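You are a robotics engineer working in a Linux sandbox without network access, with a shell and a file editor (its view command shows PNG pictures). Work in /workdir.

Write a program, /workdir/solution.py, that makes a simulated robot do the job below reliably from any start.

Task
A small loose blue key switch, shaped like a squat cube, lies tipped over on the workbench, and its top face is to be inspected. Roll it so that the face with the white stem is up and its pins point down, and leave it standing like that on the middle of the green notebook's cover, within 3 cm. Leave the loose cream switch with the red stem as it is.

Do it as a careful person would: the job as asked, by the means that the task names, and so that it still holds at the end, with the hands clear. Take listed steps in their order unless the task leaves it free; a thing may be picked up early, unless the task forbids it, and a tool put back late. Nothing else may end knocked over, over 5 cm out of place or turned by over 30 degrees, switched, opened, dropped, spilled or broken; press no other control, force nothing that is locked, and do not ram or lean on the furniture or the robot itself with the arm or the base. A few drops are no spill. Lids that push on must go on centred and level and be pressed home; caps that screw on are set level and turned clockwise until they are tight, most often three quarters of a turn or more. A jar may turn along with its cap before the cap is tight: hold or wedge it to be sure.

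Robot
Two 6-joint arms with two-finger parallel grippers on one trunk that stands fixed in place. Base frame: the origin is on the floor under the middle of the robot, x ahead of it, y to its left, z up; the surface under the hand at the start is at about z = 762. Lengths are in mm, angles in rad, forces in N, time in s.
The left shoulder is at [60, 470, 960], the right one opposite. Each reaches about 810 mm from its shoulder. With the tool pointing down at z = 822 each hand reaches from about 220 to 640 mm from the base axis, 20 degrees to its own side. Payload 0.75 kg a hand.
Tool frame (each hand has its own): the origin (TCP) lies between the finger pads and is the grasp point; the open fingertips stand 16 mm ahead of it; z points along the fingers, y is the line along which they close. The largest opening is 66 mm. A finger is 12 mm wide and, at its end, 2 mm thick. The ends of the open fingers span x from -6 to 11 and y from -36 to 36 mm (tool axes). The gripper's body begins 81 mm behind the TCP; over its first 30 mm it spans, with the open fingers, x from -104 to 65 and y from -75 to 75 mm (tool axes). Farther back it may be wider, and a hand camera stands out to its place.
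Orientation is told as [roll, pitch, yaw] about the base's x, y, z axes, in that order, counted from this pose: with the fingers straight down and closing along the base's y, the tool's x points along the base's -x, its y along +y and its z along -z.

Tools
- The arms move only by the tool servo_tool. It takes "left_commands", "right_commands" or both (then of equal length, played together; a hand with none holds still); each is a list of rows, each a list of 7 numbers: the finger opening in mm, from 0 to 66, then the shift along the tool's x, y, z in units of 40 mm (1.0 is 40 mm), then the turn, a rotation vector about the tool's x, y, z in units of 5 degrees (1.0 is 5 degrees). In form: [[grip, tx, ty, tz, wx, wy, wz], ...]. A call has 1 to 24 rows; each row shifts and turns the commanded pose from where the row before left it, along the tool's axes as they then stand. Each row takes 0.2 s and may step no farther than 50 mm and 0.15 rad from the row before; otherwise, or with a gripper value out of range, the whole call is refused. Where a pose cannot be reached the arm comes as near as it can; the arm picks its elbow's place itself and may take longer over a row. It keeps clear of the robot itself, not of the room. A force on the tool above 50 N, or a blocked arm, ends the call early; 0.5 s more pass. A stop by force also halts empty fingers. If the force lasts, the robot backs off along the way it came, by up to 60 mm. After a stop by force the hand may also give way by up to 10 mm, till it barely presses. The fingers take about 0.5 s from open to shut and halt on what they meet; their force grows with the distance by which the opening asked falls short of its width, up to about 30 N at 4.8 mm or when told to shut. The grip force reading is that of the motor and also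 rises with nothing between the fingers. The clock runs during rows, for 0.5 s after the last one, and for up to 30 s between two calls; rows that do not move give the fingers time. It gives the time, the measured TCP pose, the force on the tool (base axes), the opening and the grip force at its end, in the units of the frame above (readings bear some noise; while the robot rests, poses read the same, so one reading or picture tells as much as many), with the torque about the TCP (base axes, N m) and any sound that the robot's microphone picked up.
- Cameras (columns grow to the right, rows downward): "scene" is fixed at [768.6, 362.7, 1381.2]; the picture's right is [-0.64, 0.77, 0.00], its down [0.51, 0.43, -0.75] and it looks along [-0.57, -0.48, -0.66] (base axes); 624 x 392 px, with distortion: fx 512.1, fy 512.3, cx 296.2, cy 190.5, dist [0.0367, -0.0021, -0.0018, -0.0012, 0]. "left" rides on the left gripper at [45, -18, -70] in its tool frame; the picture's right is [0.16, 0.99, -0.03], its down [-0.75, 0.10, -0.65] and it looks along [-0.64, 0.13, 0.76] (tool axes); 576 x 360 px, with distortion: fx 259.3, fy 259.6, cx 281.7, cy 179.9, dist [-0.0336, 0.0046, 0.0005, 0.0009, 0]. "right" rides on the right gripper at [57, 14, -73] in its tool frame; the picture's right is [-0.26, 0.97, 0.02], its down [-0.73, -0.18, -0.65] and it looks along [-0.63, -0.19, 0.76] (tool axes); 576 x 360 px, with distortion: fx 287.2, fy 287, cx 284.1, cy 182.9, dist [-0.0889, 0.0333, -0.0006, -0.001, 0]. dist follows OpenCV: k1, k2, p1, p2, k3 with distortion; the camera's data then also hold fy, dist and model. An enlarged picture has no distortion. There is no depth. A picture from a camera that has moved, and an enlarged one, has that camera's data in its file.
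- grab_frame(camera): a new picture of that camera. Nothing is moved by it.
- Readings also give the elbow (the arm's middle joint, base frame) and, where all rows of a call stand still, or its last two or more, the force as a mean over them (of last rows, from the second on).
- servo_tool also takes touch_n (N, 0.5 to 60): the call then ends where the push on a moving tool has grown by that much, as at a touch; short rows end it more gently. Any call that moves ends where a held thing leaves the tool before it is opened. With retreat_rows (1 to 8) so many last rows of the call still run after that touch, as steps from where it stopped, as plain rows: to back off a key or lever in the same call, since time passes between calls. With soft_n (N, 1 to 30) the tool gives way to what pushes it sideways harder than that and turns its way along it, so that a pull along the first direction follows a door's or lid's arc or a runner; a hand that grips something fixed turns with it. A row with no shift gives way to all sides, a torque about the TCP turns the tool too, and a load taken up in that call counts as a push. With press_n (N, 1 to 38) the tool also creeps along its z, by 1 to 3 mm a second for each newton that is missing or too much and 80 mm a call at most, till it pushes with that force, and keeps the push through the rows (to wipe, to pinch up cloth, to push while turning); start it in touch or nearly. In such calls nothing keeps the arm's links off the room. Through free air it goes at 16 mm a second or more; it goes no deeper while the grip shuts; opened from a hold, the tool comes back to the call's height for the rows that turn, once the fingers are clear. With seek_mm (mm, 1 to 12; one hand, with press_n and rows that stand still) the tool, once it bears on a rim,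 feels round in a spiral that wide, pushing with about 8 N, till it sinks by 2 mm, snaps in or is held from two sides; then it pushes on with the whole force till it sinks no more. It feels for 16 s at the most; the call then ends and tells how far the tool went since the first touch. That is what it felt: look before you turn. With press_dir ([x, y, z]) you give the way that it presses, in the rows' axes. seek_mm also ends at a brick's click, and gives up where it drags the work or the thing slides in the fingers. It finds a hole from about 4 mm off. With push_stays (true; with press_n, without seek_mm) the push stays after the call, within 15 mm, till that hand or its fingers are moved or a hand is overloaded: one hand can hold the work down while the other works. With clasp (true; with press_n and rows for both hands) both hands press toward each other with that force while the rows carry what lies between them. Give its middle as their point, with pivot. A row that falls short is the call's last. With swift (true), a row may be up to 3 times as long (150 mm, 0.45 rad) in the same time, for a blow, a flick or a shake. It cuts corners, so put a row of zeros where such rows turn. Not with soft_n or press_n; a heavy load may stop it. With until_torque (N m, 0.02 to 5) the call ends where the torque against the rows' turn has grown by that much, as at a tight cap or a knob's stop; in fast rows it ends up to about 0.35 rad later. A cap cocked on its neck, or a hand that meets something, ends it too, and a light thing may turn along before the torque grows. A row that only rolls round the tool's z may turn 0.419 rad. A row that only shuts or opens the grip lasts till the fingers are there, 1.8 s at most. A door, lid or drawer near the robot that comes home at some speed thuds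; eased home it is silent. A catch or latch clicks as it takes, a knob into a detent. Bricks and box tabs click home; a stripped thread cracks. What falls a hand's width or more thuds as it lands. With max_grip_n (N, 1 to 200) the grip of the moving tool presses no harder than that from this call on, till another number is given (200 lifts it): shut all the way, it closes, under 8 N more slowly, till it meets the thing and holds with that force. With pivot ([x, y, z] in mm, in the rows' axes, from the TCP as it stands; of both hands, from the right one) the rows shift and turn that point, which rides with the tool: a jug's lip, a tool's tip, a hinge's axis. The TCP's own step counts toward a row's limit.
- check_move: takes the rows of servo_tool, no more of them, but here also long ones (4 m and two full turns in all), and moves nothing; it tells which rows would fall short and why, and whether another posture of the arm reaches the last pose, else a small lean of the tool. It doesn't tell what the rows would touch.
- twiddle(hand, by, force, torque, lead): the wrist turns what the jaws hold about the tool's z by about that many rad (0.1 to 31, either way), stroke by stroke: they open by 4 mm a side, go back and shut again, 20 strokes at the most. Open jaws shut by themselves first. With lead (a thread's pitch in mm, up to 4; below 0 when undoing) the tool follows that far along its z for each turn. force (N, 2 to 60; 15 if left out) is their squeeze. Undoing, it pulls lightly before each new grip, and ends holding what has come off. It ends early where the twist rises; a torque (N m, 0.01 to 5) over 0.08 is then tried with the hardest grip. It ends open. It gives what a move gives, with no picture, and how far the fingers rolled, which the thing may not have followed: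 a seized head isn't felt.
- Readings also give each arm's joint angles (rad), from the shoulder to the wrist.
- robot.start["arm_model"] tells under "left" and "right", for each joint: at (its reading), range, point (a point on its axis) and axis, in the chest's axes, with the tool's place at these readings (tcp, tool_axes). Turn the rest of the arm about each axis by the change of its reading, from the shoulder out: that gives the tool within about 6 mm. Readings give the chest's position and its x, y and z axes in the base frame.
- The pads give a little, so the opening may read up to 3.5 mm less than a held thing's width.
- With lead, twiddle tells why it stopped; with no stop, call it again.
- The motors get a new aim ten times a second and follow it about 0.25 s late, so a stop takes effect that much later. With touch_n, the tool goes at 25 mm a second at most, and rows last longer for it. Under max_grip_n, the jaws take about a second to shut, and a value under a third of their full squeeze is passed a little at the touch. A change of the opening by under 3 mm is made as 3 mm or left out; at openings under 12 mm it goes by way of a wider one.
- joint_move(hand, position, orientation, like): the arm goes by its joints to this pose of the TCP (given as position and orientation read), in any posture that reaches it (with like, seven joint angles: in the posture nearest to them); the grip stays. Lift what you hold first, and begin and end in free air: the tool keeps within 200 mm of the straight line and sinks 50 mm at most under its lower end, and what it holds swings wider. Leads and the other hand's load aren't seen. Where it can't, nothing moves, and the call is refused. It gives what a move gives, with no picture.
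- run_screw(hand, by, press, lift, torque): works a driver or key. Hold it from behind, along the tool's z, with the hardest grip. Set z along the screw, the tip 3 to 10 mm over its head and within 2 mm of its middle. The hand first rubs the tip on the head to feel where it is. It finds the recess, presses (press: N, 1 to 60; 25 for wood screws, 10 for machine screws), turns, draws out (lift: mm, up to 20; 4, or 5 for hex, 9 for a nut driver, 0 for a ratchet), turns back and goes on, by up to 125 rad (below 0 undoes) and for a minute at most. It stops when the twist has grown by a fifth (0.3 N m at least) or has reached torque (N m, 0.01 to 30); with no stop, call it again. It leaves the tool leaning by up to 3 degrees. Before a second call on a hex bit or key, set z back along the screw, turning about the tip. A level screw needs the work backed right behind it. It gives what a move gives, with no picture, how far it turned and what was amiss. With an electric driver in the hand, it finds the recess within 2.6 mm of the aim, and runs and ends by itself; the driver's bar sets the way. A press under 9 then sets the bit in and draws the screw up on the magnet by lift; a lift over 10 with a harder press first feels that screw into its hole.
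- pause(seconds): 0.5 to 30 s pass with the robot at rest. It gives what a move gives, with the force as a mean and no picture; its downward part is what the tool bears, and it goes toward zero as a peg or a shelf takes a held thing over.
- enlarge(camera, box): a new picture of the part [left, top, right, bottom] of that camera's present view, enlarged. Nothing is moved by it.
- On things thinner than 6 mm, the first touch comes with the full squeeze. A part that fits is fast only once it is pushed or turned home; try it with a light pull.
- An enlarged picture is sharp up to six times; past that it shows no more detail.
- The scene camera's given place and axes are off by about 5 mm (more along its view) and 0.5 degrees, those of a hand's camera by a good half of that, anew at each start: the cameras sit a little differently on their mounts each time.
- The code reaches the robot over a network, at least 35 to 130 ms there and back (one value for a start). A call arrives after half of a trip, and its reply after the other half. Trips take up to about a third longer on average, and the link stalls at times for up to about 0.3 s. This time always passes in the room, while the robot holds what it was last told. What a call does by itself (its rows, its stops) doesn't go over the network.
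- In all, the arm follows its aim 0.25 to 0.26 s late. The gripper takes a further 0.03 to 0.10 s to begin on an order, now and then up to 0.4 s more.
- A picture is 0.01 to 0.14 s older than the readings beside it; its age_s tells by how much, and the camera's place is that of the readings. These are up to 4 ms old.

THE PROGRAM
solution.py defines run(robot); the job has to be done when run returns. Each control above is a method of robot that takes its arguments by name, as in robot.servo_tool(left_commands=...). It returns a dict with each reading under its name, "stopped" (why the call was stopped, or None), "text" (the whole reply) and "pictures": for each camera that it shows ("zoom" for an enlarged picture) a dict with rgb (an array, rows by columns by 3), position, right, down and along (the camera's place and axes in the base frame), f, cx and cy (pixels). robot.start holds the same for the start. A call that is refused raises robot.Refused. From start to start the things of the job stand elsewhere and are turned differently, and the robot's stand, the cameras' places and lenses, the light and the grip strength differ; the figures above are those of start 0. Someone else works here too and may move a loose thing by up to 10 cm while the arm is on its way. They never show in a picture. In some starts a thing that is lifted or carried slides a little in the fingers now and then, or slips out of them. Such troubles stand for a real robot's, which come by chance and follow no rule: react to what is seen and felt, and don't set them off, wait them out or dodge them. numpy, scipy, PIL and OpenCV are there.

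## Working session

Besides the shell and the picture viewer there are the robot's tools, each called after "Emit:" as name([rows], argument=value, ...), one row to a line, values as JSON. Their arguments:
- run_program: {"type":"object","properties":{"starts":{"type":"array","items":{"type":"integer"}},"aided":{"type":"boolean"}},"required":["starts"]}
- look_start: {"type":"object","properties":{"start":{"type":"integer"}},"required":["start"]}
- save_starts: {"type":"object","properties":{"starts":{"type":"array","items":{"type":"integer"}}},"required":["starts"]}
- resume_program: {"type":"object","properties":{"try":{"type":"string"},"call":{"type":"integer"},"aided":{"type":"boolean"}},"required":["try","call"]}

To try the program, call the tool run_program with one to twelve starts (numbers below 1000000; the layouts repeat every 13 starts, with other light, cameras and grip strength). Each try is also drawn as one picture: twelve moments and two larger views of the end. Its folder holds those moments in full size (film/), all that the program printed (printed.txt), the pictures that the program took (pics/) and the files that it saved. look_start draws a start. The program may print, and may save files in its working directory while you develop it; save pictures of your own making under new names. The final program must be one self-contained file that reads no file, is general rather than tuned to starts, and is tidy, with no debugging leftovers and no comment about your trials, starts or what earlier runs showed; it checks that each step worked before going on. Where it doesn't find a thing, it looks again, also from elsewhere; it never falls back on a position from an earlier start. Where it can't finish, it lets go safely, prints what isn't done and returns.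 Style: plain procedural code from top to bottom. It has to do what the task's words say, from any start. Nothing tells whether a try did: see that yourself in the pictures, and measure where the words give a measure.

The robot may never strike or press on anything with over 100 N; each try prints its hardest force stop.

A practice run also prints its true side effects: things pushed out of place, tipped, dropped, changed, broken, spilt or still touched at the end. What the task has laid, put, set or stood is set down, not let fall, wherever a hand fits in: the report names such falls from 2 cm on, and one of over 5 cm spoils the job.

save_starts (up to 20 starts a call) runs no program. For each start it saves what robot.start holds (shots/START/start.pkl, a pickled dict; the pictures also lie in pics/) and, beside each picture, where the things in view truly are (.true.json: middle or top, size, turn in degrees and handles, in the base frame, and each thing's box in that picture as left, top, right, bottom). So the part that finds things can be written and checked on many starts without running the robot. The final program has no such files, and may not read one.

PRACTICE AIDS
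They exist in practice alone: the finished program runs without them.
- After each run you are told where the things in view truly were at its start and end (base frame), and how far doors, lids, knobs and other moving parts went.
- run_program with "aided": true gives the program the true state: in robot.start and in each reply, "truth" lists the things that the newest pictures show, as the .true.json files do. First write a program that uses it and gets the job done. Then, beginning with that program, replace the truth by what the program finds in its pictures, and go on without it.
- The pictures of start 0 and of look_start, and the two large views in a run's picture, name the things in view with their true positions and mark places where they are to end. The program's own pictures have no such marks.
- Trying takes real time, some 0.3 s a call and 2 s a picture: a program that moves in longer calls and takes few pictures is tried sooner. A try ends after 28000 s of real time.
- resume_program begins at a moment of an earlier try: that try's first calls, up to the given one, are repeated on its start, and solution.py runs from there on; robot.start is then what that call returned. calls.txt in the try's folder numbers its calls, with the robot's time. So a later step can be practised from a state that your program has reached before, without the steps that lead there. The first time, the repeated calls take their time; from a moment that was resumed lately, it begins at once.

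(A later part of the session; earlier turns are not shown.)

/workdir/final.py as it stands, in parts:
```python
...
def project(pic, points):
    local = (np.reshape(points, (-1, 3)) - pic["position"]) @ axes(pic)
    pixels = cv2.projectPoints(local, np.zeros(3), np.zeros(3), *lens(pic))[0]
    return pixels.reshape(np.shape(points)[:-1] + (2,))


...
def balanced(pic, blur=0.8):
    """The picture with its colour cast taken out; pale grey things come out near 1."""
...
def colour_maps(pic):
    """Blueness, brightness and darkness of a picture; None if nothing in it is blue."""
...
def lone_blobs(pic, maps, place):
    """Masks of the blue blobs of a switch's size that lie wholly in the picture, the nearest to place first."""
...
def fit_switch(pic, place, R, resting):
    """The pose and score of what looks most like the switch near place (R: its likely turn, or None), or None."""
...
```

Emit:
run_program(starts=[520,521,522,523,524,525,526,527,528,529,530,531], aided=false)

```text
start 520: the program ran to its end; ended at 131 s after 110 calls; force stops 0; side effects: none; picture: runs/025_start520/film.png
truly, at the start (base frame, mm): spare low key switch middle [428.0, 189.0, 767.0], turned -41.0 degrees; notebook middle [399.0, -94.0, 768.0], turned -7.0 degrees; key stem middle [428.0, 189.0, 773.0], slid to -0.0 (shut 0.0, open 3.0); key stem middle [366.0, 364.0, 778.0], slid to -0.0 (shut 0.0, open 4.0); spare key switch middle [366.0, 364.0, 769.0], turned -96.0 degrees; row wire middle [520.0, 305.0, 765.0], turned -86.0 degrees; row four number eight low key switch middle [579.0, 318.0, 777.0], turned 116.0 degrees; row four number seven low key switch middle [587.0, 302.0, 777.0], turned 116.0 degrees; row four number nine low key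 switch middle [571.0, 334.0, 777.0], turned 116.0 degrees; row four number six low key switch middle [595.0, 285.0, 777.0], turned 116.0 degrees; row four number ten low key switch middle [563.0, 351.0, 777.0], turned 116.0 degrees; row four number five low key switch middle [603.0, 269.0, 777.0], turned 116.0 degrees; row four number eleven low key switch middle [554.0, 367.0, 777.0], turned 116.0 degrees; row four number four low key switch middle [611.0, 252.0, 777.0], turned 116.0 degrees; row four number twelve low key switch middle [546.0, 384.0, 777.0], turned 116.0 degrees; row four number three low key switch middle [620.0, 236.0, 777.0], turned 116.0 degrees
truly, at the end (base frame, mm): spare low key switch middle [395.0, -97.0, 780.0], turned 139.0 degrees; notebook middle [399.0, -94.0, 768.0], turned -7.0 degrees; alcohol bottle cap middle [479.0, -491.0, 880.0], turned 26.0 degrees; key stem middle [366.0, 364.0, 778.0], slid to -0.0 (shut 0.0, open 4.0); spare key switch middle [366.0, 364.0, 769.0], turned -96.0 degrees; alcohol bottle middle [479.0, -491.0, 823.0], turned 26.0 degrees; row four number twelve low key switch middle [546.0, 384.0, 777.0], turned 116.0 degrees; row four number eleven low key switch middle [554.0, 367.0, 777.0], turned 116.0 degrees; row three number eleven key switch middle [563.0, 392.0, 776.0], turned 116.0 degrees; row wire middle [520.0, 305.0, 765.0], turned -86.0 degrees; row three number ten key switch middle [571.0, 375.0, 776.0], turned 116.0 degrees; row four number ten low key switch middle [563.0, 351.0, 777.0], turned 116.0 degrees; row two number eleven key switch middle [581.0, 396.0, 776.0], turned 116.0 degrees; row three number nine key switch middle [579.0, 359.0, 776.0], turned 116.0 degrees; row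 four number nine low key switch middle [571.0, 334.0, 777.0], turned 116.0 degrees; row one number twelve key switch middle [595.0, 408.0, 776.0], turned 116.0 degrees
truly, parts that move: key stem slides from 0 (shut) to 3 (open) mm: -0 at the start, -0 to -0 on the way, -0 at the end; key stem slides from 0 (shut) to 4 (open) mm: -0 at the start, -0 to -0 on the way, -0 at the end
The blue switch stands, stem up, on the middle of the notebook's cover.

start 521: the program ran to its end; ended at 277 s after 157 calls; force stops 0; side effects: none; picture: runs/025_start521/film.png
truly, at the start (base frame, mm): spare low key switch middle [515.0, 79.0, 758.0], turned -30.0 degrees; notebook middle [364.0, -121.0, 759.0], turned 17.0 degrees; key stem middle [424.0, 164.0, 769.0], slid to -0.0 (shut 0.0, open 4.0); spare key switch middle [424.0, 164.0, 760.0], turned -38.0 degrees; key stem middle [513.0, 76.0, 764.0], slid to -0.0 (shut 0.0, open 3.0); row wire middle [562.0, 83.0, 756.0], turned -94.0 degrees; row four number one low key switch middle [554.0, 30.0, 768.0], turned 39.0 degrees; row four number two low key switch middle [568.0, 42.0, 768.0], turned 39.0 degrees; row four number three low key switch middle [582.0, 53.0, 768.0], turned 39.0 degrees; row four number four low key switch middle [596.0, 65.0, 768.0], turned 39.0 degrees; row three number one key switch middle [572.0, 22.0, 767.0], turned 39.0 degrees; row four number five low key switch middle [610.0, 76.0, 768.0], turned 39.0 degrees; row three number two key switch middle [594.0, 39.0, 767.0], turned 39.0 degrees; row three number three key switch middle [608.0, 51.0, 767.0], turned 39.0 degrees; row two number one key switch middle [580.0, 4.0, 767.0], turned 39.0 degrees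; row four number six low key switch middle [625.0, 88.0, 768.0], turned 39.0 degrees
truly, at the end (base frame, mm): spare low key switch middle [348.0, -57.0, 771.0], turned 3.0 degrees; notebook middle [365.0, -123.0, 759.0], turned 17.0 degrees; alcohol bottle cap middle [460.0, -483.0, 871.0], turned -103.0 degrees; alcohol bottle middle [460.0, -483.0, 814.0], turned -103.0 degrees; black test lead middle [610.0, -444.0, 760.0]; key stem middle [424.0, 164.0, 769.0], slid to -0.0 (shut 0.0, open 4.0); red test lead middle [605.0, -550.0, 760.0]; spare key switch middle [424.0, 164.0, 760.0], turned -38.0 degrees; diode tray middle [614.0, -279.0, 760.0], turned -94.0 degrees
truly, parts that move: key stem slides from 0 (shut) to 4 (open) mm: -0 at the start, -0 to -0 on the way, -0 at the end; key stem slides from 0 (shut) to 3 (open) mm: -0 at the start, -0 to -0 on the way, -0 at the end
Not done: the blue switch does not stand on the middle of the notebook's cover.

start 522: the program ran to its end; ended at 60 s after 50 calls; force stops 0; side effects: none; picture: runs/025_start522/film.png
truly, at the start (base frame, mm): spare low key switch middle [301.0, -164.0, 763.0], turned 167.0 degrees; notebook middle [422.0, -328.0, 764.0], turned -19.0 degrees; key stem middle [302.0, -161.0, 768.0], slid to -0.0 (shut 0.0, open 3.0); alcohol bottle cap middle [423.0, -564.0, 876.0], turned 9.0 degrees; alcohol bottle middle [423.0, -564.0, 819.0], turned 9.0 degrees; key stem middle [449.0, 141.0, 773.0], slid to -0.0 (shut 0.0, open 4.0); spare key switch middle [449.0, 141.0, 765.0], turned -47.0 degrees; row wire middle [608.0, 66.0, 761.0], turned -93.0 degrees; row four number one low key switch middle [634.0, -37.0, 773.0], turned 81.0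 degrees; row four number two low key switch middle [637.0, -19.0, 773.0], turned 81.0 degrees; row four number three low key switch middle [639.0, -1.0, 773.0], turned 81.0 degrees; row four number four low key switch middle [642.0, 17.0, 773.0], turned 81.0 degrees; black test lead middle [650.0, -481.0, 765.0]; row four number five low key switch middle [645.0, 35.0, 773.0], turned 81.0 degrees; row wire middle [628.0, 96.0, 761.0], turned -93.0 degrees; row three number one key switch middle [653.0, -31.0, 772.0], turned 81.0 degrees
truly, at the end (base frame, mm): spare low key switch middle [420.0, -331.0, 776.0], turned 93.0 degrees; notebook middle [422.0, -328.0, 764.0], turned -19.0 degrees; alcohol bottle cap middle [423.0, -564.0, 876.0], turned 9.0 degrees; alcohol bottle middle [423.0, -564.0, 819.0], turned 9.0 degrees; key stem middle [420.0, -332.0, 782.0], slid to -0.0 (shut 0.0, open 3.0); key stem middle [449.0, 141.0, 773.0], slid to -0.0 (shut 0.0, open 4.0); spare key switch middle [449.0, 141.0, 765.0], turned -47.0 degrees; red test lead middle [619.0, -617.0, 765.0]; black test lead middle [650.0, -481.0, 765.0]
truly, parts that move: key stem slides from 0 (shut) to 3 (open) mm: -0 at the start, -0 to -0 on the way, -0 at the end; key stem slides from 0 (shut) to 4 (open) mm: -0 at the start, -0 to -0 on the way, -0 at the end
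The blue switch stands, stem up, on the middle of the notebook's cover.

start 523: the program ran to its end; ended at 63 s after 48 calls; force stops 0; side effects: none; picture: runs/025_start523/film.png
truly, at the start (base frame, mm): spare low key switch middle [384.0, 213.0, 757.0], turned -32.0 degrees; notebook middle [396.0, -26.0, 759.0], turned 62.0 degrees; key stem middle [383.0, 210.0, 763.0], slid to -0.0 (shut 0.0, open 3.0); key stem middle [421.0, 184.0, 768.0], slid to -0.0 (shut 0.0, open 4.0); spare key switch middle [421.0, 184.0, 760.0], turned -97.0 degrees; iron stand middle [697.0, 444.0, 779.0], turned -88.0 degrees; row wire middle [593.0, 107.0, 756.0], turned -88.0 degrees; row four number one low key switch middle [616.0, 7.0, 768.0], turned 83.0 degrees; row four number seven low key switch middle [629.0, 116.0, 768.0], turned 83.0 degrees; row four number two low key switch middle [618.0, 25.0, 768.0], turned 83.0 degrees; row four number three low key switch middle [620.0, 44.0, 768.0], turned 83.0 degrees; row four number six low key switch middle [626.0, 98.0, 768.0], turned 83.0 degrees; row three number six key switch middle [647.0, 114.0, 766.0], turned 83.0 degrees; row four number four low key switch middle [622.0, 62.0, 768.0], turned 83.0 degrees; row three number one key switch middle [635.0, 14.0, 766.0], turned 83.0 degrees; soldering iron cord middle [671.0, 562.0, 758.0]
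truly, at the end (base frame, mm): spare low key switch middle [394.0, -20.0, 771.0], turned 29.0 degrees; notebook middle [396.0, -26.0, 759.0], turned 62.0 degrees; alcohol bottle cap middle [512.0, -434.0, 871.0], turned -125.0 degrees; alcohol bottle middle [512.0, -434.0, 814.0], turned -125.0 degrees; spare key switch middle [421.0, 184.0, 760.0], turned -97.0 degrees
truly, parts that move: key stem slides from 0 (shut) to 3 (open) mm: -0 at the start, -0 to -0 on the way, -0 at the end; key stem slides from 0 (shut) to 4 (open) mm: -0 at the start, -0 to -0 on the way, -0 at the end; row four number one key stem slides from 0 (shut) to 3 (open) mm: -0 at the start, -0 to -0 on the way, -0 at the end; row four number two key stem slides from 0 (shut) to 3 (open) mm: -0 at the start, -0 to -0 on the way, -0 at the end; row four number three key stem slides from 0 (shut) to 3 (open) mm: -0 at the start, -0 to -0 on the way, -0 at the end; row four number four key stem slides from 0 (shut) to 3 (open) mm: -0 at the start, -0 to -0 on the way, -0 at the end
The blue switch stands, stem up, on the middle of the notebook's cover.

start 524: the program ran to its end; ended at 116 s after 107 calls; force stops 0; side effects: none; picture: runs/025_start524/film.png
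truly, at the start (base frame, mm): spare low key switch middle [593.0, 115.0, 774.0], turned -113.0 degrees; notebook middle [509.0, -122.0, 776.0], turned 43.0 degrees; alcohol bottle cap middle [579.0, -430.0, 888.0], turned -153.0 degrees; alcohol bottle middle [579.0, -430.0, 831.0], turned -153.0 degrees; soldering iron cord middle [654.0, 638.0, 775.0]; black test lead middle [732.0, -316.0, 776.0]
truly, at the end (base frame, mm): spare low key switch middle [510.0, -121.0, 787.0], turned -113.0 degrees; notebook middle [509.0, -122.0, 776.0], turned 43.0 degrees; alcohol bottle cap middle [579.0, -430.0, 888.0], turned -153.0 degrees; alcohol bottle middle [579.0, -430.0, 831.0], turned -153.0 degrees; spare key switch middle [479.0, 246.0, 777.0], turned -109.0 degrees
truly, parts that move: key stem slides from 0 (shut) to 3 (open) mm: -0 at the start, -0 to -0 on the way, -0 at the end; row four number eight key stem slides from 0 (shut) to 3 (open) mm: -0 at the start, -0 to -0 on the way, -0 at the end; row four number seven key stem slides from 0 (shut) to 3 (open) mm: -0 at the start, -0 to -0 on the way, -0 at the end; row four number nine key stem slides from 0 (shut) to 3 (open) mm: -0 at the start, -0 to -0 on the way, -0 at the end
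The blue switch stands, stem up, on the middle of the notebook's cover.

start 525: the program ran to its end; ended at 58 s after 49 calls; force stops 0; side effects: none; picture: runs/025_start525/film.png
truly, at the start (base frame, mm): spare low key switch middle [283.0, -11.0, 771.0], turned -33.0 degrees; notebook middle [327.0, -249.0, 773.0], turned -1.0 degrees; key stem middle [416.0, 142.0, 782.0], slid to -0.0 (shut 0.0, open 4.0); spare key switch middle [416.0, 142.0, 774.0], turned -74.0 degrees; alcohol bottle cap middle [392.0, -616.0, 885.0], turned -129.0 degrees; row four number one low key switch middle [552.0, 11.0, 782.0], turned 42.0 degrees; row four number two low key switch middle [566.0, 23.0, 782.0], turned 42.0 degrees; row three number one key switch middle [571.0, 4.0, 780.0], turned 42.0 degrees; alcohol bottle middle [392.0, -616.0, 828.0], turned -129.0 degrees; row two number one key switch middle [580.0, -13.0, 780.0], turned 42.0 degrees; row four number three low key switch middle [580.0, 36.0, 782.0], turned 42.0 degrees; black test lead middle [551.0, -461.0, 774.0]; row one number one key switch middle [589.0, -30.0, 780.0], turned 42.0 degrees; row three number two key switch middle [592.0, 22.0, 780.0], turned 42.0 degrees; row four number four low key switch middle [593.0, 48.0, 782.0], turned 42.0 degrees; row two number two key switch middle [597.0, 2.0, 780.0], turned 42.0 degrees
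truly, at the end (base frame, mm): spare low key switch middle [327.0, -250.0, 785.0], turned -31.0 degrees; notebook middle [327.0, -249.0, 773.0], turned -1.0 degrees; alcohol bottle middle [392.0, -616.0, 828.0], turned -129.0 degrees; key stem middle [327.0, -251.0, 791.0], slid to -0.0 (shut 0.0, open 3.0); black test lead middle [551.0, -461.0, 774.0]; red test lead middle [555.0, -604.0, 774.0]; key stem middle [416.0, 142.0, 782.0], slid to -0.0 (shut 0.0, open 4.0); spare key switch middle [416.0, 142.0, 774.0], turned -74.0 degrees; test lead plug middle [668.0, -518.0, 808.0], turned -96.0 degrees; soldering iron cord middle [662.0, 498.0, 772.0]; test lead plug middle [665.0, -548.0, 808.0], turned -96.0 degrees; diode tray middle [621.0, -303.0, 773.0], turned -89.0 degrees
truly, parts that move: key stem slides from 0 (shut) to 4 (open) mm: -0 at the start, -0 to -0 on the way, -0 at the end; multimeter dial turns from 0 (shut) to 120 (open) degrees: 0 at the start, 0 to 0 on the way, 0 at the end; key stem slides from 0 (shut) to 3 (open) mm: -0 at the start, -0 to -0 on the way, -0 at the end
The blue switch stands, stem up, on the middle of the notebook's cover.

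start 526: the program ran to its end; ended at 58 s after 50 calls; force stops 0; side effects: none; picture: runs/025_start526/film.png
truly, at the start (base frame, mm): spare low key switch middle [457.0, -151.0, 764.0], turned 69.0 degrees; notebook middle [401.0, -441.0, 765.0], turned -32.0 degrees; soldering iron cord middle [698.0, 520.0, 764.0]; key stem middle [459.0, -152.0, 769.0], slid to -0.0 (shut 0.0, open 3.0); iron stand middle [734.0, 404.0, 784.0], turned -91.0 degrees; alcohol bottle cap middle [424.0, -686.0, 877.0], turned -162.0 degrees; alcohol bottle middle [424.0, -686.0, 820.0], turned -162.0 degrees; spare key switch middle [466.0, 147.0, 766.0], turned -141.0 degrees
truly, at the end (base frame, mm): spare low key switch middle [398.0, -442.0, 777.0], turned 71.0 degrees; notebook middle [401.0, -441.0, 765.0], turned -32.0 degrees; key stem middle [399.0, -443.0, 783.0], slid to -0.0 (shut 0.0, open 3.0); alcohol bottle cap middle [424.0, -686.0, 877.0], turned -162.0 degrees; alcohol bottle middle [424.0, -686.0, 820.0], turned -162.0 degrees; spare key switch middle [466.0, 147.0, 766.0], turned -141.0 degrees; red test lead middle [647.0, -559.0, 766.0]
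truly, parts that move: key stem slides from 0 (shut) to 3 (open) mm: -0 at the start, -0 to -0 on the way, -0 at the end; multimeter dial turns from 0 (shut) to 120 (open) degrees: 0 at the start, 0 to 0 on the way, 0 at the end
The blue switch stands, stem up, on the middle of the notebook's cover.

start 527: the program ran to its end; ended at 130 s after 125 calls; force stops 0; side effects: none; picture: runs/025_start527/film.png
truly, at the start (base frame, mm): spare low key switch middle [583.0, 110.0, 762.0], turned 95.0 degrees; notebook middle [437.0, -157.0, 763.0], turned 156.0 degrees; alcohol bottle middle [531.0, -419.0, 818.0], turned 176.0 degrees; soldering iron cord middle [712.0, 616.0, 761.0]; socket block switch middle [740.0, 922.0, 809.0], turned to 13.0 degrees (shut -13.0, open 13.0)
truly, at the end (base frame, mm): spare low key switch middle [431.0, -158.0, 775.0], turned 95.0 degrees; notebook middle [437.0, -157.0, 763.0], turned 156.0 degrees; alcohol bottle middle [531.0, -419.0, 818.0], turned 176.0 degrees; spare key switch middle [487.0, 234.0, 764.0], turned -104.0 degrees; key stem middle [431.0, -158.0, 781.0], slid to -0.0 (shut 0.0, open 3.0)
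truly, parts that move: socket block switch turns from -13 (shut) to 13 (open) degrees: 13 at the start, 13 to 13 on the way, 13 at the end; key stem slides from 0 (shut) to 3 (open) mm: -0 at the start, -0 to -0 on the way, -0 at the end
The blue switch stands, stem up, on the middle of the notebook's cover.

start 528: the program ran to its end; ended at 115 s after 98 calls; force stops 0; side effects: none; picture: runs/025_start528/film.png
truly, at the start (base frame, mm): spare low key switch middle [480.0, 215.0, 768.0], turned 171.0 degrees; notebook middle [404.0, -90.0, 769.0], turned 104.0 degrees; key stem middle [481.0, 218.0, 773.0], slid to -0.0 (shut 0.0, open 3.0); key stem middle [373.0, 315.0, 778.0], slid to -0.0 (shut 0.0, open 4.0); spare key switch middle [373.0, 315.0, 770.0], turned -123.0 degrees; row wire middle [524.0, 243.0, 766.0], turned -84.0 degrees; row wire middle [534.0, 247.0, 766.0], turned -84.0 degrees; row wire middle [540.0, 268.0, 766.0], turned -84.0 degrees; row wire middle [549.0, 280.0, 766.0], turned -84.0 degrees; row four number nine low key switch middle [572.0, 287.0, 778.0], turned 104.0 degrees; row four number ten low key switch middle [568.0, 305.0, 778.0], turned 104.0 degrees; row four number eight low key switch middle [576.0, 269.0, 778.0], turned 104.0 degrees; row four number eleven low key switch middle [563.0, 323.0, 778.0], turned 104.0 degrees; row four number seven low key switch middle [581.0, 252.0, 778.0], turned 104.0 degrees; row four number twelve low key switch middle [559.0, 340.0, 778.0], turned 104.0 degrees; row four number six low key switch middle [585.0, 234.0, 778.0], turned 104.0 degrees
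truly, at the end (base frame, mm): spare low key switch middle [400.0, -90.0, 781.0], turned 171.0 degrees; notebook middle [404.0, -90.0, 769.0], turned 104.0 degrees; key stem middle [373.0, 315.0, 778.0], slid to -0.0 (shut 0.0, open 4.0); spare key switch middle [373.0, 315.0, 770.0], turned -123.0 degrees; alcohol bottle cap middle [536.0, -421.0, 881.0], turned 146.0 degrees; alcohol bottle middle [536.0, -421.0, 824.0], turned 146.0 degrees; row four number twelve low key switch middle [559.0, 340.0, 778.0], turned 104.0 degrees; row four number eleven low key switch middle [563.0, 323.0, 778.0], turned 104.0 degrees; row three number eleven key switch middle [576.0, 345.0, 776.0], turned 104.0 degrees; row four number ten low key switch middle [568.0, 305.0, 778.0], turned 104.0 degrees; row three number ten key switch middle [581.0, 327.0, 776.0], turned 104.0 degrees; row wire middle [549.0, 280.0, 766.0], turned -84.0 degrees; row wire middle [540.0, 268.0, 766.0], turned -84.0 degrees; row wire middle [524.0, 243.0, 766.0], turned -84.0 degrees; row two number eleven key switch middle [595.0, 345.0, 776.0], turned 104.0 degrees; row wire middle [534.0, 247.0, 766.0], turned -84.0 degrees
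truly, parts that move: key stem slides from 0 (shut) to 3 (open) mm: -0 at the start, -0 to -0 on the way, -0 at the end; key stem slides from 0 (shut) to 4 (open) mm: -0 at the start, -0 to -0 on the way, -0 at the end
The blue switch stands, stem up, on the middle of the notebook's cover.

start 529: the program ran to its end; ended at 118 s after 108 calls; force stops 0; side effects: none; picture: runs/025_start529/film.png
truly, at the start (base frame, mm): spare low key switch middle [428.0, 115.0, 760.0], turned 177.0 degrees; notebook middle [351.0, -159.0, 761.0], turned -140.0 degrees; key stem middle [373.0, 252.0, 771.0], slid to -0.0 (shut 0.0, open 4.0); key stem middle [428.0, 115.0, 766.0], slid to -0.0 (shut 0.0, open 3.0); spare key switch middle [373.0, 252.0, 762.0], turned -113.0 degrees; row four number two low key switch middle [569.0, 127.0, 770.0], turned 70.0 degrees; row four number three low key switch middle [575.0, 144.0, 770.0], turned 70.0 degrees; row four number one low key switch middle [563.0, 110.0, 770.0], turned 70.0 degrees; row four number four low key switch middle [581.0, 161.0, 770.0], turned 70.0 degrees; row four number five low key switch middle [587.0, 179.0, 770.0], turned 70.0 degrees; row four number six low key switch middle [593.0, 196.0, 770.0], turned 70.0 degrees; row three number one key switch middle [583.0, 112.0, 769.0], turned 70.0 degrees; row three number two key switch middle [592.0, 138.0, 769.0], turned 70.0 degrees; row four number seven low key switch middle [599.0, 213.0, 770.0], turned 70.0 degrees; row three number three key switch middle [598.0, 155.0, 769.0], turned 70.0 degrees; row three number four key switch middle [604.0, 172.0, 769.0], turned 70.0 degrees
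truly, at the end (base frame, mm): spare low key switch middle [345.0, -165.0, 773.0], turned 118.0 degrees; notebook middle [351.0, -159.0, 761.0], turned -140.0 degrees; alcohol bottle cap middle [466.0, -493.0, 873.0], turned -15.0 degrees; alcohol bottle middle [466.0, -493.0, 816.0], turned -15.0 degrees; key stem middle [373.0, 252.0, 771.0], slid to -0.0 (shut 0.0, open 4.0); spare key switch middle [373.0, 252.0, 762.0], turned -113.0 degrees; key stem middle [345.0, -165.0, 779.0], slid to -0.0 (shut 0.0, open 3.0); red test lead middle [641.0, -495.0, 762.0]; iron stand middle [644.0, 537.0, 780.0], turned -87.0 degrees; soldering iron cord middle [602.0, 649.0, 760.0]; row four number twelve low key switch middle [630.0, 299.0, 770.0], turned 70.0 degrees; black test lead middle [632.0, -307.0, 762.0]; row four number eleven low key switch middle [624.0, 282.0, 770.0], turned 70.0 degrees; row four number ten low key switch middle [618.0, 265.0, 770.0], turned 70.0 degrees; row four number nine low key switch middle [612.0, 247.0, 770.0], turned 70.0 degrees
truly, parts that move: key stem slides from 0 (shut) to 4 (open) mm: -0 at the start, -0 to -0 on the way, -0 at the end; key stem slides from 0 (shut) to 3 (open) mm: -0 at the start, -0 to -0 on the way, -0 at the end
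The blue switch stands, stem up, on the middle of the notebook's cover.

start 530: the program ran to its end; ended at 104 s after 96 calls; force stops 0; side effects: none; picture: runs/025_start530/film.png
truly, at the start (base frame, mm): spare low key switch middle [269.0, -148.0, 758.0], turned 28.0 degrees; notebook middle [308.0, -380.0, 759.0], turned 173.0 degrees; alcohol bottle cap middle [377.0, -590.0, 871.0], turned -9.0 degrees; alcohol bottle middle [377.0, -590.0, 814.0], turned -9.0 degrees; key stem middle [269.0, -148.0, 764.0], slid to -0.0 (shut 0.0, open 3.0); key stem middle [393.0, 204.0, 768.0], slid to -0.0 (shut 0.0, open 4.0); row four number one low key switch middle [559.0, 40.0, 768.0], turned 57.0 degrees; spare key switch middle [393.0, 204.0, 760.0], turned -34.0 degrees; row four number two low key switch middle [569.0, 55.0, 768.0], turned 57.0 degrees; row three number one key switch middle [580.0, 38.0, 766.0], turned 57.0 degrees; row four number three low key switch middle [579.0, 71.0, 768.0], turned 57.0 degrees; row two number one key switch middle [593.0, 23.0, 766.0], turned 57.0 degrees; row three number two key switch middle [595.0, 61.0, 766.0], turned 57.0 degrees; row four number four low key switch middle [589.0, 86.0, 768.0], turned 57.0 degrees; row one number one key switch middle [605.0, 10.0, 766.0], turned 57.0 degrees; row two number two key switch middle [605.0, 43.0, 766.0], turned 57.0 degrees
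truly, at the end (base frame, mm): spare low key switch middle [301.0, -381.0, 771.0], turned -59.0 degrees; notebook middle [308.0, -380.0, 759.0], turned 173.0 degrees; alcohol bottle cap middle [377.0, -590.0, 871.0], turned -9.0 degrees; key stem middle [301.0, -381.0, 777.0], slid to -0.0 (shut 0.0, open 3.0); alcohol bottle middle [377.0, -590.0, 814.0], turned -9.0 degrees; key stem middle [393.0, 204.0, 768.0], slid to -0.0 (shut 0.0, open 4.0); spare key switch middle [393.0, 204.0, 760.0], turned -34.0 degrees; black test lead middle [570.0, -398.0, 760.0]; red test lead middle [584.0, -517.0, 760.0]; test lead plug middle [680.0, -491.0, 794.0], turned -94.0 degrees
truly, parts that move: key stem slides from 0 (shut) to 3 (open) mm: -0 at the start, -0 to -0 on the way, -0 at the end; key stem slides from 0 (shut) to 4 (open) mm: -0 at the start, -0 to -0 on the way, -0 at the end; multimeter dial turns from 0 (shut) to 120 (open) degrees: 0 at the start, 0 to 0 on the way, 0 at the end
The blue switch stands, stem up, on the middle of the notebook's cover.

start 531: the program ran to its end; ended at 62 s after 48 calls; force stops 0; side effects: none; picture: runs/025_start531/film.png
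truly, at the start (base frame, mm): spare low key switch middle [384.0, -24.0, 759.0], turned 49.0 degrees; notebook middle [456.0, -298.0, 760.0], turned 21.0 degrees; alcohol bottle cap middle [404.0, -552.0, 872.0], turned 136.0 degrees; key stem middle [384.0, -25.0, 765.0], slid to -0.0 (shut 0.0, open 3.0); alcohol bottle middle [404.0, -552.0, 815.0], turned 136.0 degrees; spare key switch middle [483.0, 191.0, 761.0], turned -48.0 degrees; row four number one low key switch middle [623.0, 73.0, 769.0], turned 32.0 degrees; black test lead middle [651.0, -385.0, 761.0]; row four number two low key switch middle [639.0, 83.0, 769.0], turned 32.0 degrees; row three number one key switch middle [641.0, 63.0, 768.0], turned 32.0 degrees; row two number one key switch middle [647.0, 44.0, 768.0], turned 32.0 degrees; row one number one key switch middle [653.0, 27.0, 768.0], turned 32.0 degrees; row four number three low key switch middle [654.0, 93.0, 769.0], turned 32.0 degrees; row three number two key switch middle [664.0, 77.0, 768.0], turned 32.0 degrees; row two number two key switch middle [666.0, 57.0, 768.0], turned 32.0 degrees; row one number two key switch middle [668.0, 37.0, 768.0], turned 32.0 degrees
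truly, at the end (base frame, mm): spare low key switch middle [457.0, -298.0, 772.0], turned -55.0 degrees; notebook middle [456.0, -298.0, 760.0], turned 21.0 degrees; alcohol bottle cap middle [404.0, -552.0, 872.0], turned 136.0 degrees; alcohol bottle middle [404.0, -552.0, 815.0], turned 136.0 degrees; key stem middle [457.0, -298.0, 778.0], slid to -0.0 (shut 0.0, open 3.0); spare key switch middle [483.0, 191.0, 761.0], turned -48.0 degrees; black test lead middle [651.0, -385.0, 761.0]
truly, parts that move: key stem slides from 0 (shut) to 3 (open) mm: -0 at the start, -0 to -0 on the way, -0 at the end
The blue switch stands, stem up, on the middle of the notebook's cover.
```

View /workdir/runs/025_start521/film.png

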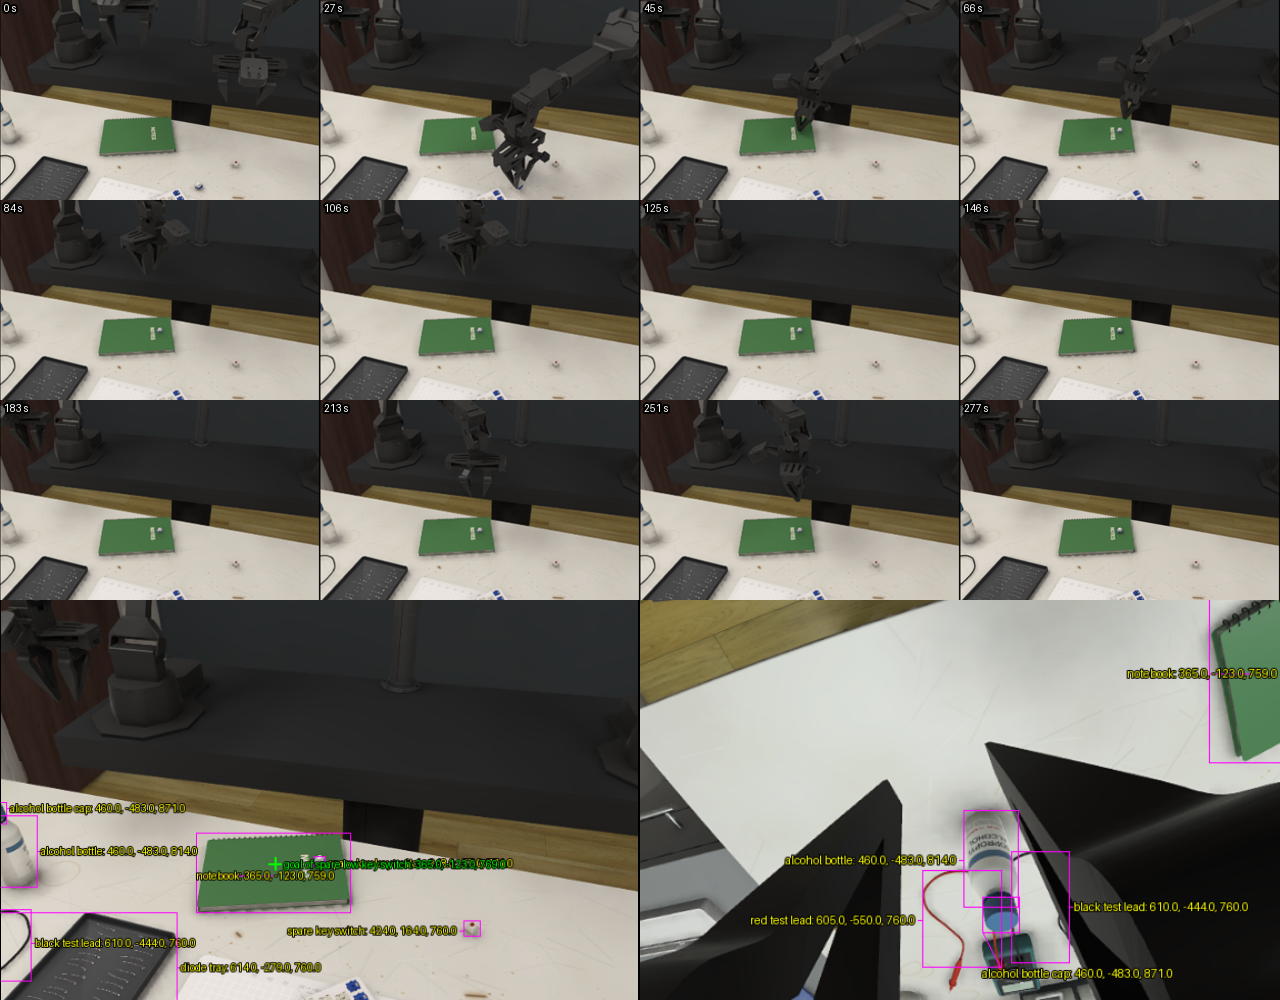

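```bash
cd /workdir/runs/025_start521 && ls . pics | tr '\n' ' '; echo; cut -c1-95 calls.txt
```

```text
.: calls.txt film film.png pics printed.txt solution.py  pics: 000_left.json 000_left.png 000_right.json 000_right.png 000_scene.json 000_scene.png 007_scene.json 007_scene.png 008_zoom.json 008_zoom.png 012_zoom.json 012_zoom.png 013_zoom.json 013_zoom.png 015_zoom.json 015_zoom.png 017_zoom.json 017_zoom.png 020_zoom.json 020_zoom.png 022_zoom.json 022_zoom.png 025_zoom.json 025_zoom.png 028_zoom.json 028_zoom.png 030_zoom.json 030_zoom.png 031_scene.json 031_scene.png 033_zoom.json 033_zoom.png 034_scene.json 034_scene.png 036_zoom.json 036_zoom.png 038_zoom.json 038_zoom.png 067_zoom.json 067_zoom.png 073_scene.json 073_scene.png 074_zoom.json 074_zoom.png 078_zoom.json 078_zoom.png 079_zoom.json 079_zoom.png 084_scene.json 084_scene.png 085_zoom.json 085_zoom.png 090_zoom.json 090_zoom.png 095_scene.json 095_scene.png 096_zoom.json 096_zoom.png 100_zoom.json 100_zoom.png 105_scene.json 105_scene.png 106_zoom.json 106_zoom.png 110_zoom.json 110_zoom.png 111_zoom.json 111_zoom.png 116_scene.json 116_scene.png 117_zoom.json 117_zoom.png 120_zoom.json 120_zoom.png 125_scene.json 125_scene.png 126_zoom.json 126_zoom.png 130_zoom.json 130_zoom.png 131_zoom.json 131_zoom.png 136_scene.json 136_scene.png 137_zoom.json 137_zoom.png 140_zoom.json 140_zoom.png 145_scene.json 145_scene.png 146_zoom.json 146_zoom.png 149_zoom.json 149_zoom.png 154_scene.json 154_scene.png 155_zoom.json 155_zoom.png 158_zoom.json 158_zoom.png 159_zoom.json 159_zoom.png 164_scene.json 164_scene.png 165_zoom.json 165_zoom.png 168_zoom.json 168_zoom.png 169_zoom.json 169_zoom.png 174_scene.json 174_scene.png 175_zoom.json 175_zoom.png 178_zoom.json 178_zoom.png 183_scene.json 183_scene.png 184_zoom.json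 184_zoom.png 
1 2.4 s joint_move
2 4.7 s servo_tool
3 7.7 s servo_tool
4 8.5 s joint_move
5 12.4 s servo_tool
6 12.5 s grab_frame
7 13.9 s enlarge
8 17.4 s servo_tool
9 21.1 s servo_tool
10 21.2 s enlarge
11 21.4 s enlarge
12 23.7 s servo_tool
13 23.8 s enlarge
14 25.4 s servo_tool
15 25.4 s enlarge
16 27.0 s servo_tool
17 27.1 s enlarge
18 28.7 s servo_tool
19 28.8 s enlarge
20 30.2 s servo_tool
21 31.0 s servo_tool
22 31.1 s enlarge
23 32.9 s servo_tool
24 33.0 s enlarge
25 35.1 s servo_tool
26 35.1 s enlarge
27 35.5 s grab_frame
28 39.9 s servo_tool
29 39.9 s enlarge
30 40.2 s grab_frame
31 42.4 s servo_tool
32 42.5 s enlarge
33 43.9 s servo_tool
34 43.9 s enlarge
35 45.3 s servo_tool
36 46.1 s servo_tool
37 46.8 s servo_tool
38 47.6 s servo_tool
39 48.3 s servo_tool
40 49.1 s servo_tool
41 49.9 s servo_tool
42 50.6 s servo_tool
43 51.4 s servo_tool
44 52.1 s servo_tool
45 52.9 s servo_tool
46 53.6 s servo_tool
47 54.4 s servo_tool
48 55.2 s servo_tool
49 55.9 s servo_tool
50 56.7 s servo_tool
51 57.4 s servo_tool
52 58.2 s servo_tool
53 58.9 s servo_tool
54 59.7 s servo_tool
55 60.5 s servo_tool
56 61.2 s servo_tool
57 62.2 s servo_tool
58 63.9 s servo_tool
59 64.0 s enlarge
60 66.2 s servo_tool
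61 68.6 s servo_tool
62 71.9 s servo_tool
63 72.0 s grab_frame
64 73.2 s enlarge
65 77.3 s servo_tool
66 79.5 s servo_tool
67 79.5 s enlarge
68 80.3 s enlarge
69 82.1 s servo_tool
70 84.3 s servo_tool
71 87.7 s servo_tool
72 87.7 s grab_frame
73 89.0 s enlarge
74 93.2 s servo_tool
75 98.4 s servo_tool
76 98.4 s enlarge
77 100.4 s servo_tool
78 105.6 s servo_tool
79 109.2 s servo_tool
80 109.2 s grab_frame
81 110.5 s enlarge
82 114.5 s servo_tool
83 117.1 s servo_tool
84 117.2 s enlarge
85 119.2 s servo_tool
86 121.8 s servo_tool
87 125.2 s servo_tool
88 125.2 s grab_frame
89 126.6 s enlarge
90 130.7 s servo_tool
91 135.4 s servo_tool
92 135.5 s enlarge
93 136.2 s enlarge
94 138.0 s servo_tool
95 142.8 s servo_tool
96 146.2 s servo_tool
97 146.2 s grab_frame
98 147.6 s enlarge
99 151.7 s servo_tool
100 153.9 s servo_tool
101 153.9 s enlarge
102 156.4 s servo_tool
103 158.5 s servo_tool
104 161.9 s servo_tool
105 161.9 s grab_frame
106 163.3 s enlarge
107 167.4 s servo_tool
108 172.6 s servo_tool
109 172.6 s enlarge
110 173.1 s enlarge
111 174.9 s servo_tool
112 180.1 s servo_tool
113 183.4 s servo_tool
114 183.5 s grab_frame
115 184.8 s enlarge
116 189.0 s servo_tool
117 191.5 s servo_tool
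118 191.6 s enlarge
119 193.6 s servo_tool
120 196.2 s servo_tool
121 199.8 s servo_tool
122 199.9 s grab_frame
123 201.2 s enlarge
124 205.4 s servo_tool
125 210.2 s servo_tool
126 210.3 s enlarge
127 213.4 s servo_tool
128 218.2 s servo_tool
129 221.6 s servo_tool
130 221.6 s grab_frame
131 222.9 s enlarge
132 227.0 s servo_tool
133 229.2 s servo_tool
134 229.2 s enlarge
135 230.0 s enlarge
136 231.8 s servo_tool
137 234.0 s servo_tool
138 237.5 s servo_tool
139 237.5 s grab_frame
140 238.9 s enlarge
141 243.0 s servo_tool
142 248.2 s servo_tool
143 248.2 s enlarge
144 248.6 s enlarge
145 250.6 s servo_tool
146 255.8 s servo_tool
147 259.5 s servo_tool
148 259.5 s grab_frame
149 260.9 s enlarge
150 265.0 s servo_tool
151 267.5 s servo_tool
152 267.6 s enlarge
153 269.6 s servo_tool
154 272.2 s servo_tool
155 275.7 s servo_tool
156 275.8 s grab_frame
157 277.1 s enlarge
```

```bash
cd /workdir && export OMP_NUM_THREADS=1 && cat runs/025_start521/pics/078_zoom.json; echo; cat runs/025_start521/pics/079_zoom.json; echo; python3 - <<'EOF'
from PIL import Image, ImageDraw
ns=['067','074','078','079','090','100','110','111','120','130','131','140','149','158','159']
W=256; sheet=Image.new('RGB',(5*W,3*W))
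for i,n in enumerate(ns):
    im=Image.open(f'runs/025_start521/pics/{n}_zoom.png').convert('RGB').resize((W,W)); ImageDraw.Draw(im).text((4,4),n,fill='yellow'); sheet.paste(im,(i%5*W,i//5*W))
sheet.save('tmp/s521.png')
EOF
```

```text
{"position": [333.5, -109.4, 935.2], "right": [-0.9427, 0.3303, 0.049], "down": [0.2983, 0.7673, 0.5676], "along": [0.1499, 0.5496, -0.8219], "f": 412.2, "cx": 304.2, "cy": 264.8, "age_s": 0.041}
{"position": [333.5, -109.4, 935.2], "right": [-0.9429, 0.3297, 0.049], "down": [0.2978, 0.7675, 0.5677], "along": [0.1496, 0.5497, -0.8219], "f": 1101.9, "cx": -69.3, "cy": 389.3, "age_s": 0.031}
```

View /workdir/tmp/s521.png

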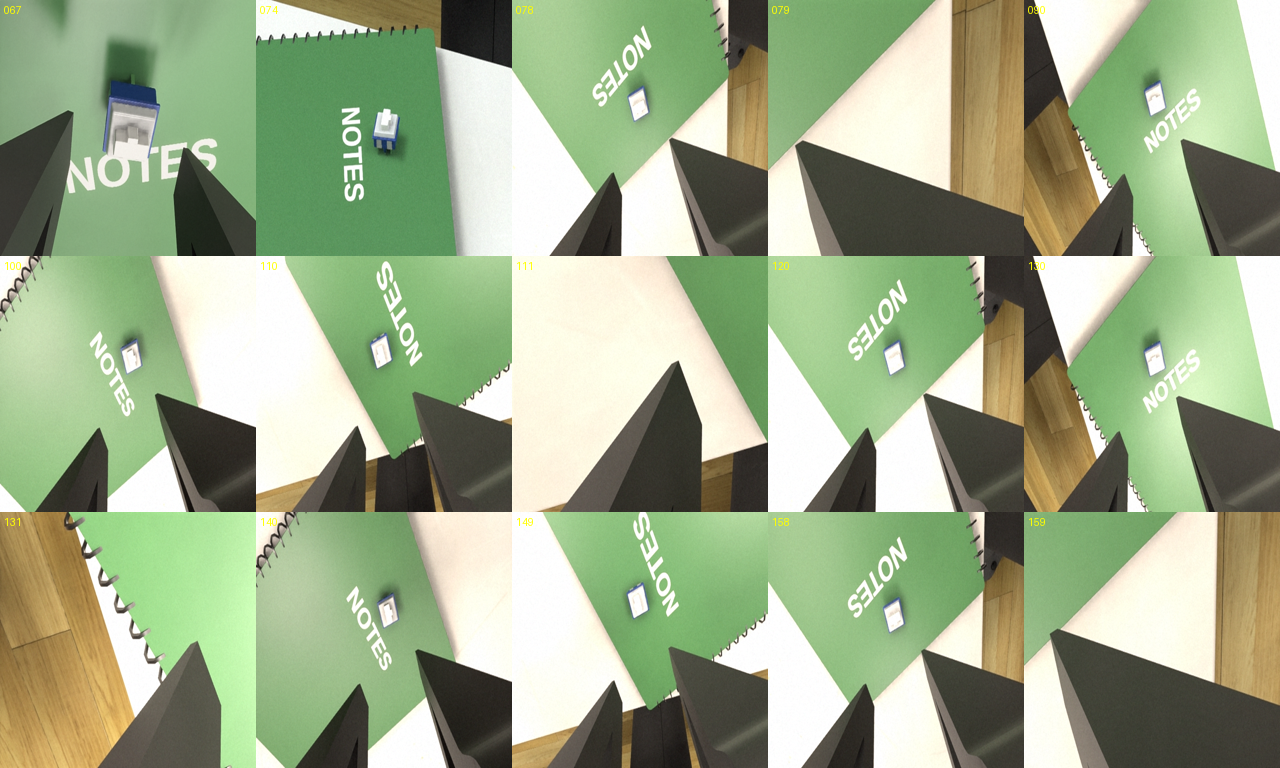

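```bash
cd /workdir && export OMP_NUM_THREADS=1 && cat > t10.py <<'EOF'
import json,sys,importlib,numpy as np,cv2
from PIL import Image, ImageDraw
S=importlib.import_module(sys.argv[1])
np.set_printoptions(precision=2,suppress=True)
def load(n):
    d={k:np.array(v) if isinstance(v,list) else v for k,v in json.load(open(f'runs/025_start521/pics/{n}_zoom.json')).items()}
    d['rgb']=np.array(Image.open(f'runs/025_start521/pics/{n}_zoom.png').convert('RGB')); return d
ns=['078','090','100','110','120','130','140','149','158','168','178']
W=256; sheet=Image.new('RGB',(4*W,3*W)); place=np.array([348,-57,771.])
for i,n in enumerate(ns):
    pic=load(n); m=S.colour_maps(pic); b=S.balanced(pic)
    white=np.median(cv2.GaussianBlur(pic['rgb'].astype(np.float32),(0,0),0.8)/np.maximum(b,1e-6),(0,1))
    fit=S.fit_switch(pic,place,None,True)
    print(n,'white',white,'mask px',m and int(m['mask'].sum()),'blobs',m and [c for c,_ in S.lone_blobs(pic,m,place)][:3],'fit',fit and (S.project(pic,fit['p']),round(float(fit['score']),2)))
    im=(np.clip(b,0,1.3)*190).astype(np.uint8)
    if m: im[m['mask']>0]=[255,0,0]
    im=Image.fromarray(im).resize((W,W)); ImageDraw.Draw(im).text((4,4),n,fill='yellow'); sheet.paste(im,(i%4*W,i//4*W))
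sheet.save('tmp/m521.png')
EOF
python3 t10.py final
```

```text
078 white [165.23 202.83 146.51] mask px 47685 blobs [] fit None
090 white [186.86 220.1  166.67] mask px 27464 blobs [] fit None
100 white [177.33 208.69 158.26] mask px 39409 blobs [] fit None
110 white [169.75 206.39 151.23] mask px 34372 blobs [array([186., 242.])] fit (array([182.58, 247.09]), 0.1)
120 white [169.01 208.98 150.19] mask px 54583 blobs [] fit None
130 white [189.75 225.42 169.04] mask px 32309 blobs [] fit None
140 white [174.08 196.14 155.21] mask px 20157 blobs [] fit None
149 white [170.29 209.95 152.25] mask px 51192 blobs [] fit None
158 white [164.33 201.29 145.6 ] mask px 43575 blobs [array([419.19, 192.42])] fit (array([428.95, 199.98]), 0.24)
168 white [178.83 210.01 159.55] mask px 15937 blobs [array([167.59, 258.21])] fit (array([163.26, 264.16]), 0.46)
178 white [175.04 201.28 156.37] mask px 26043 blobs [] fit None
```

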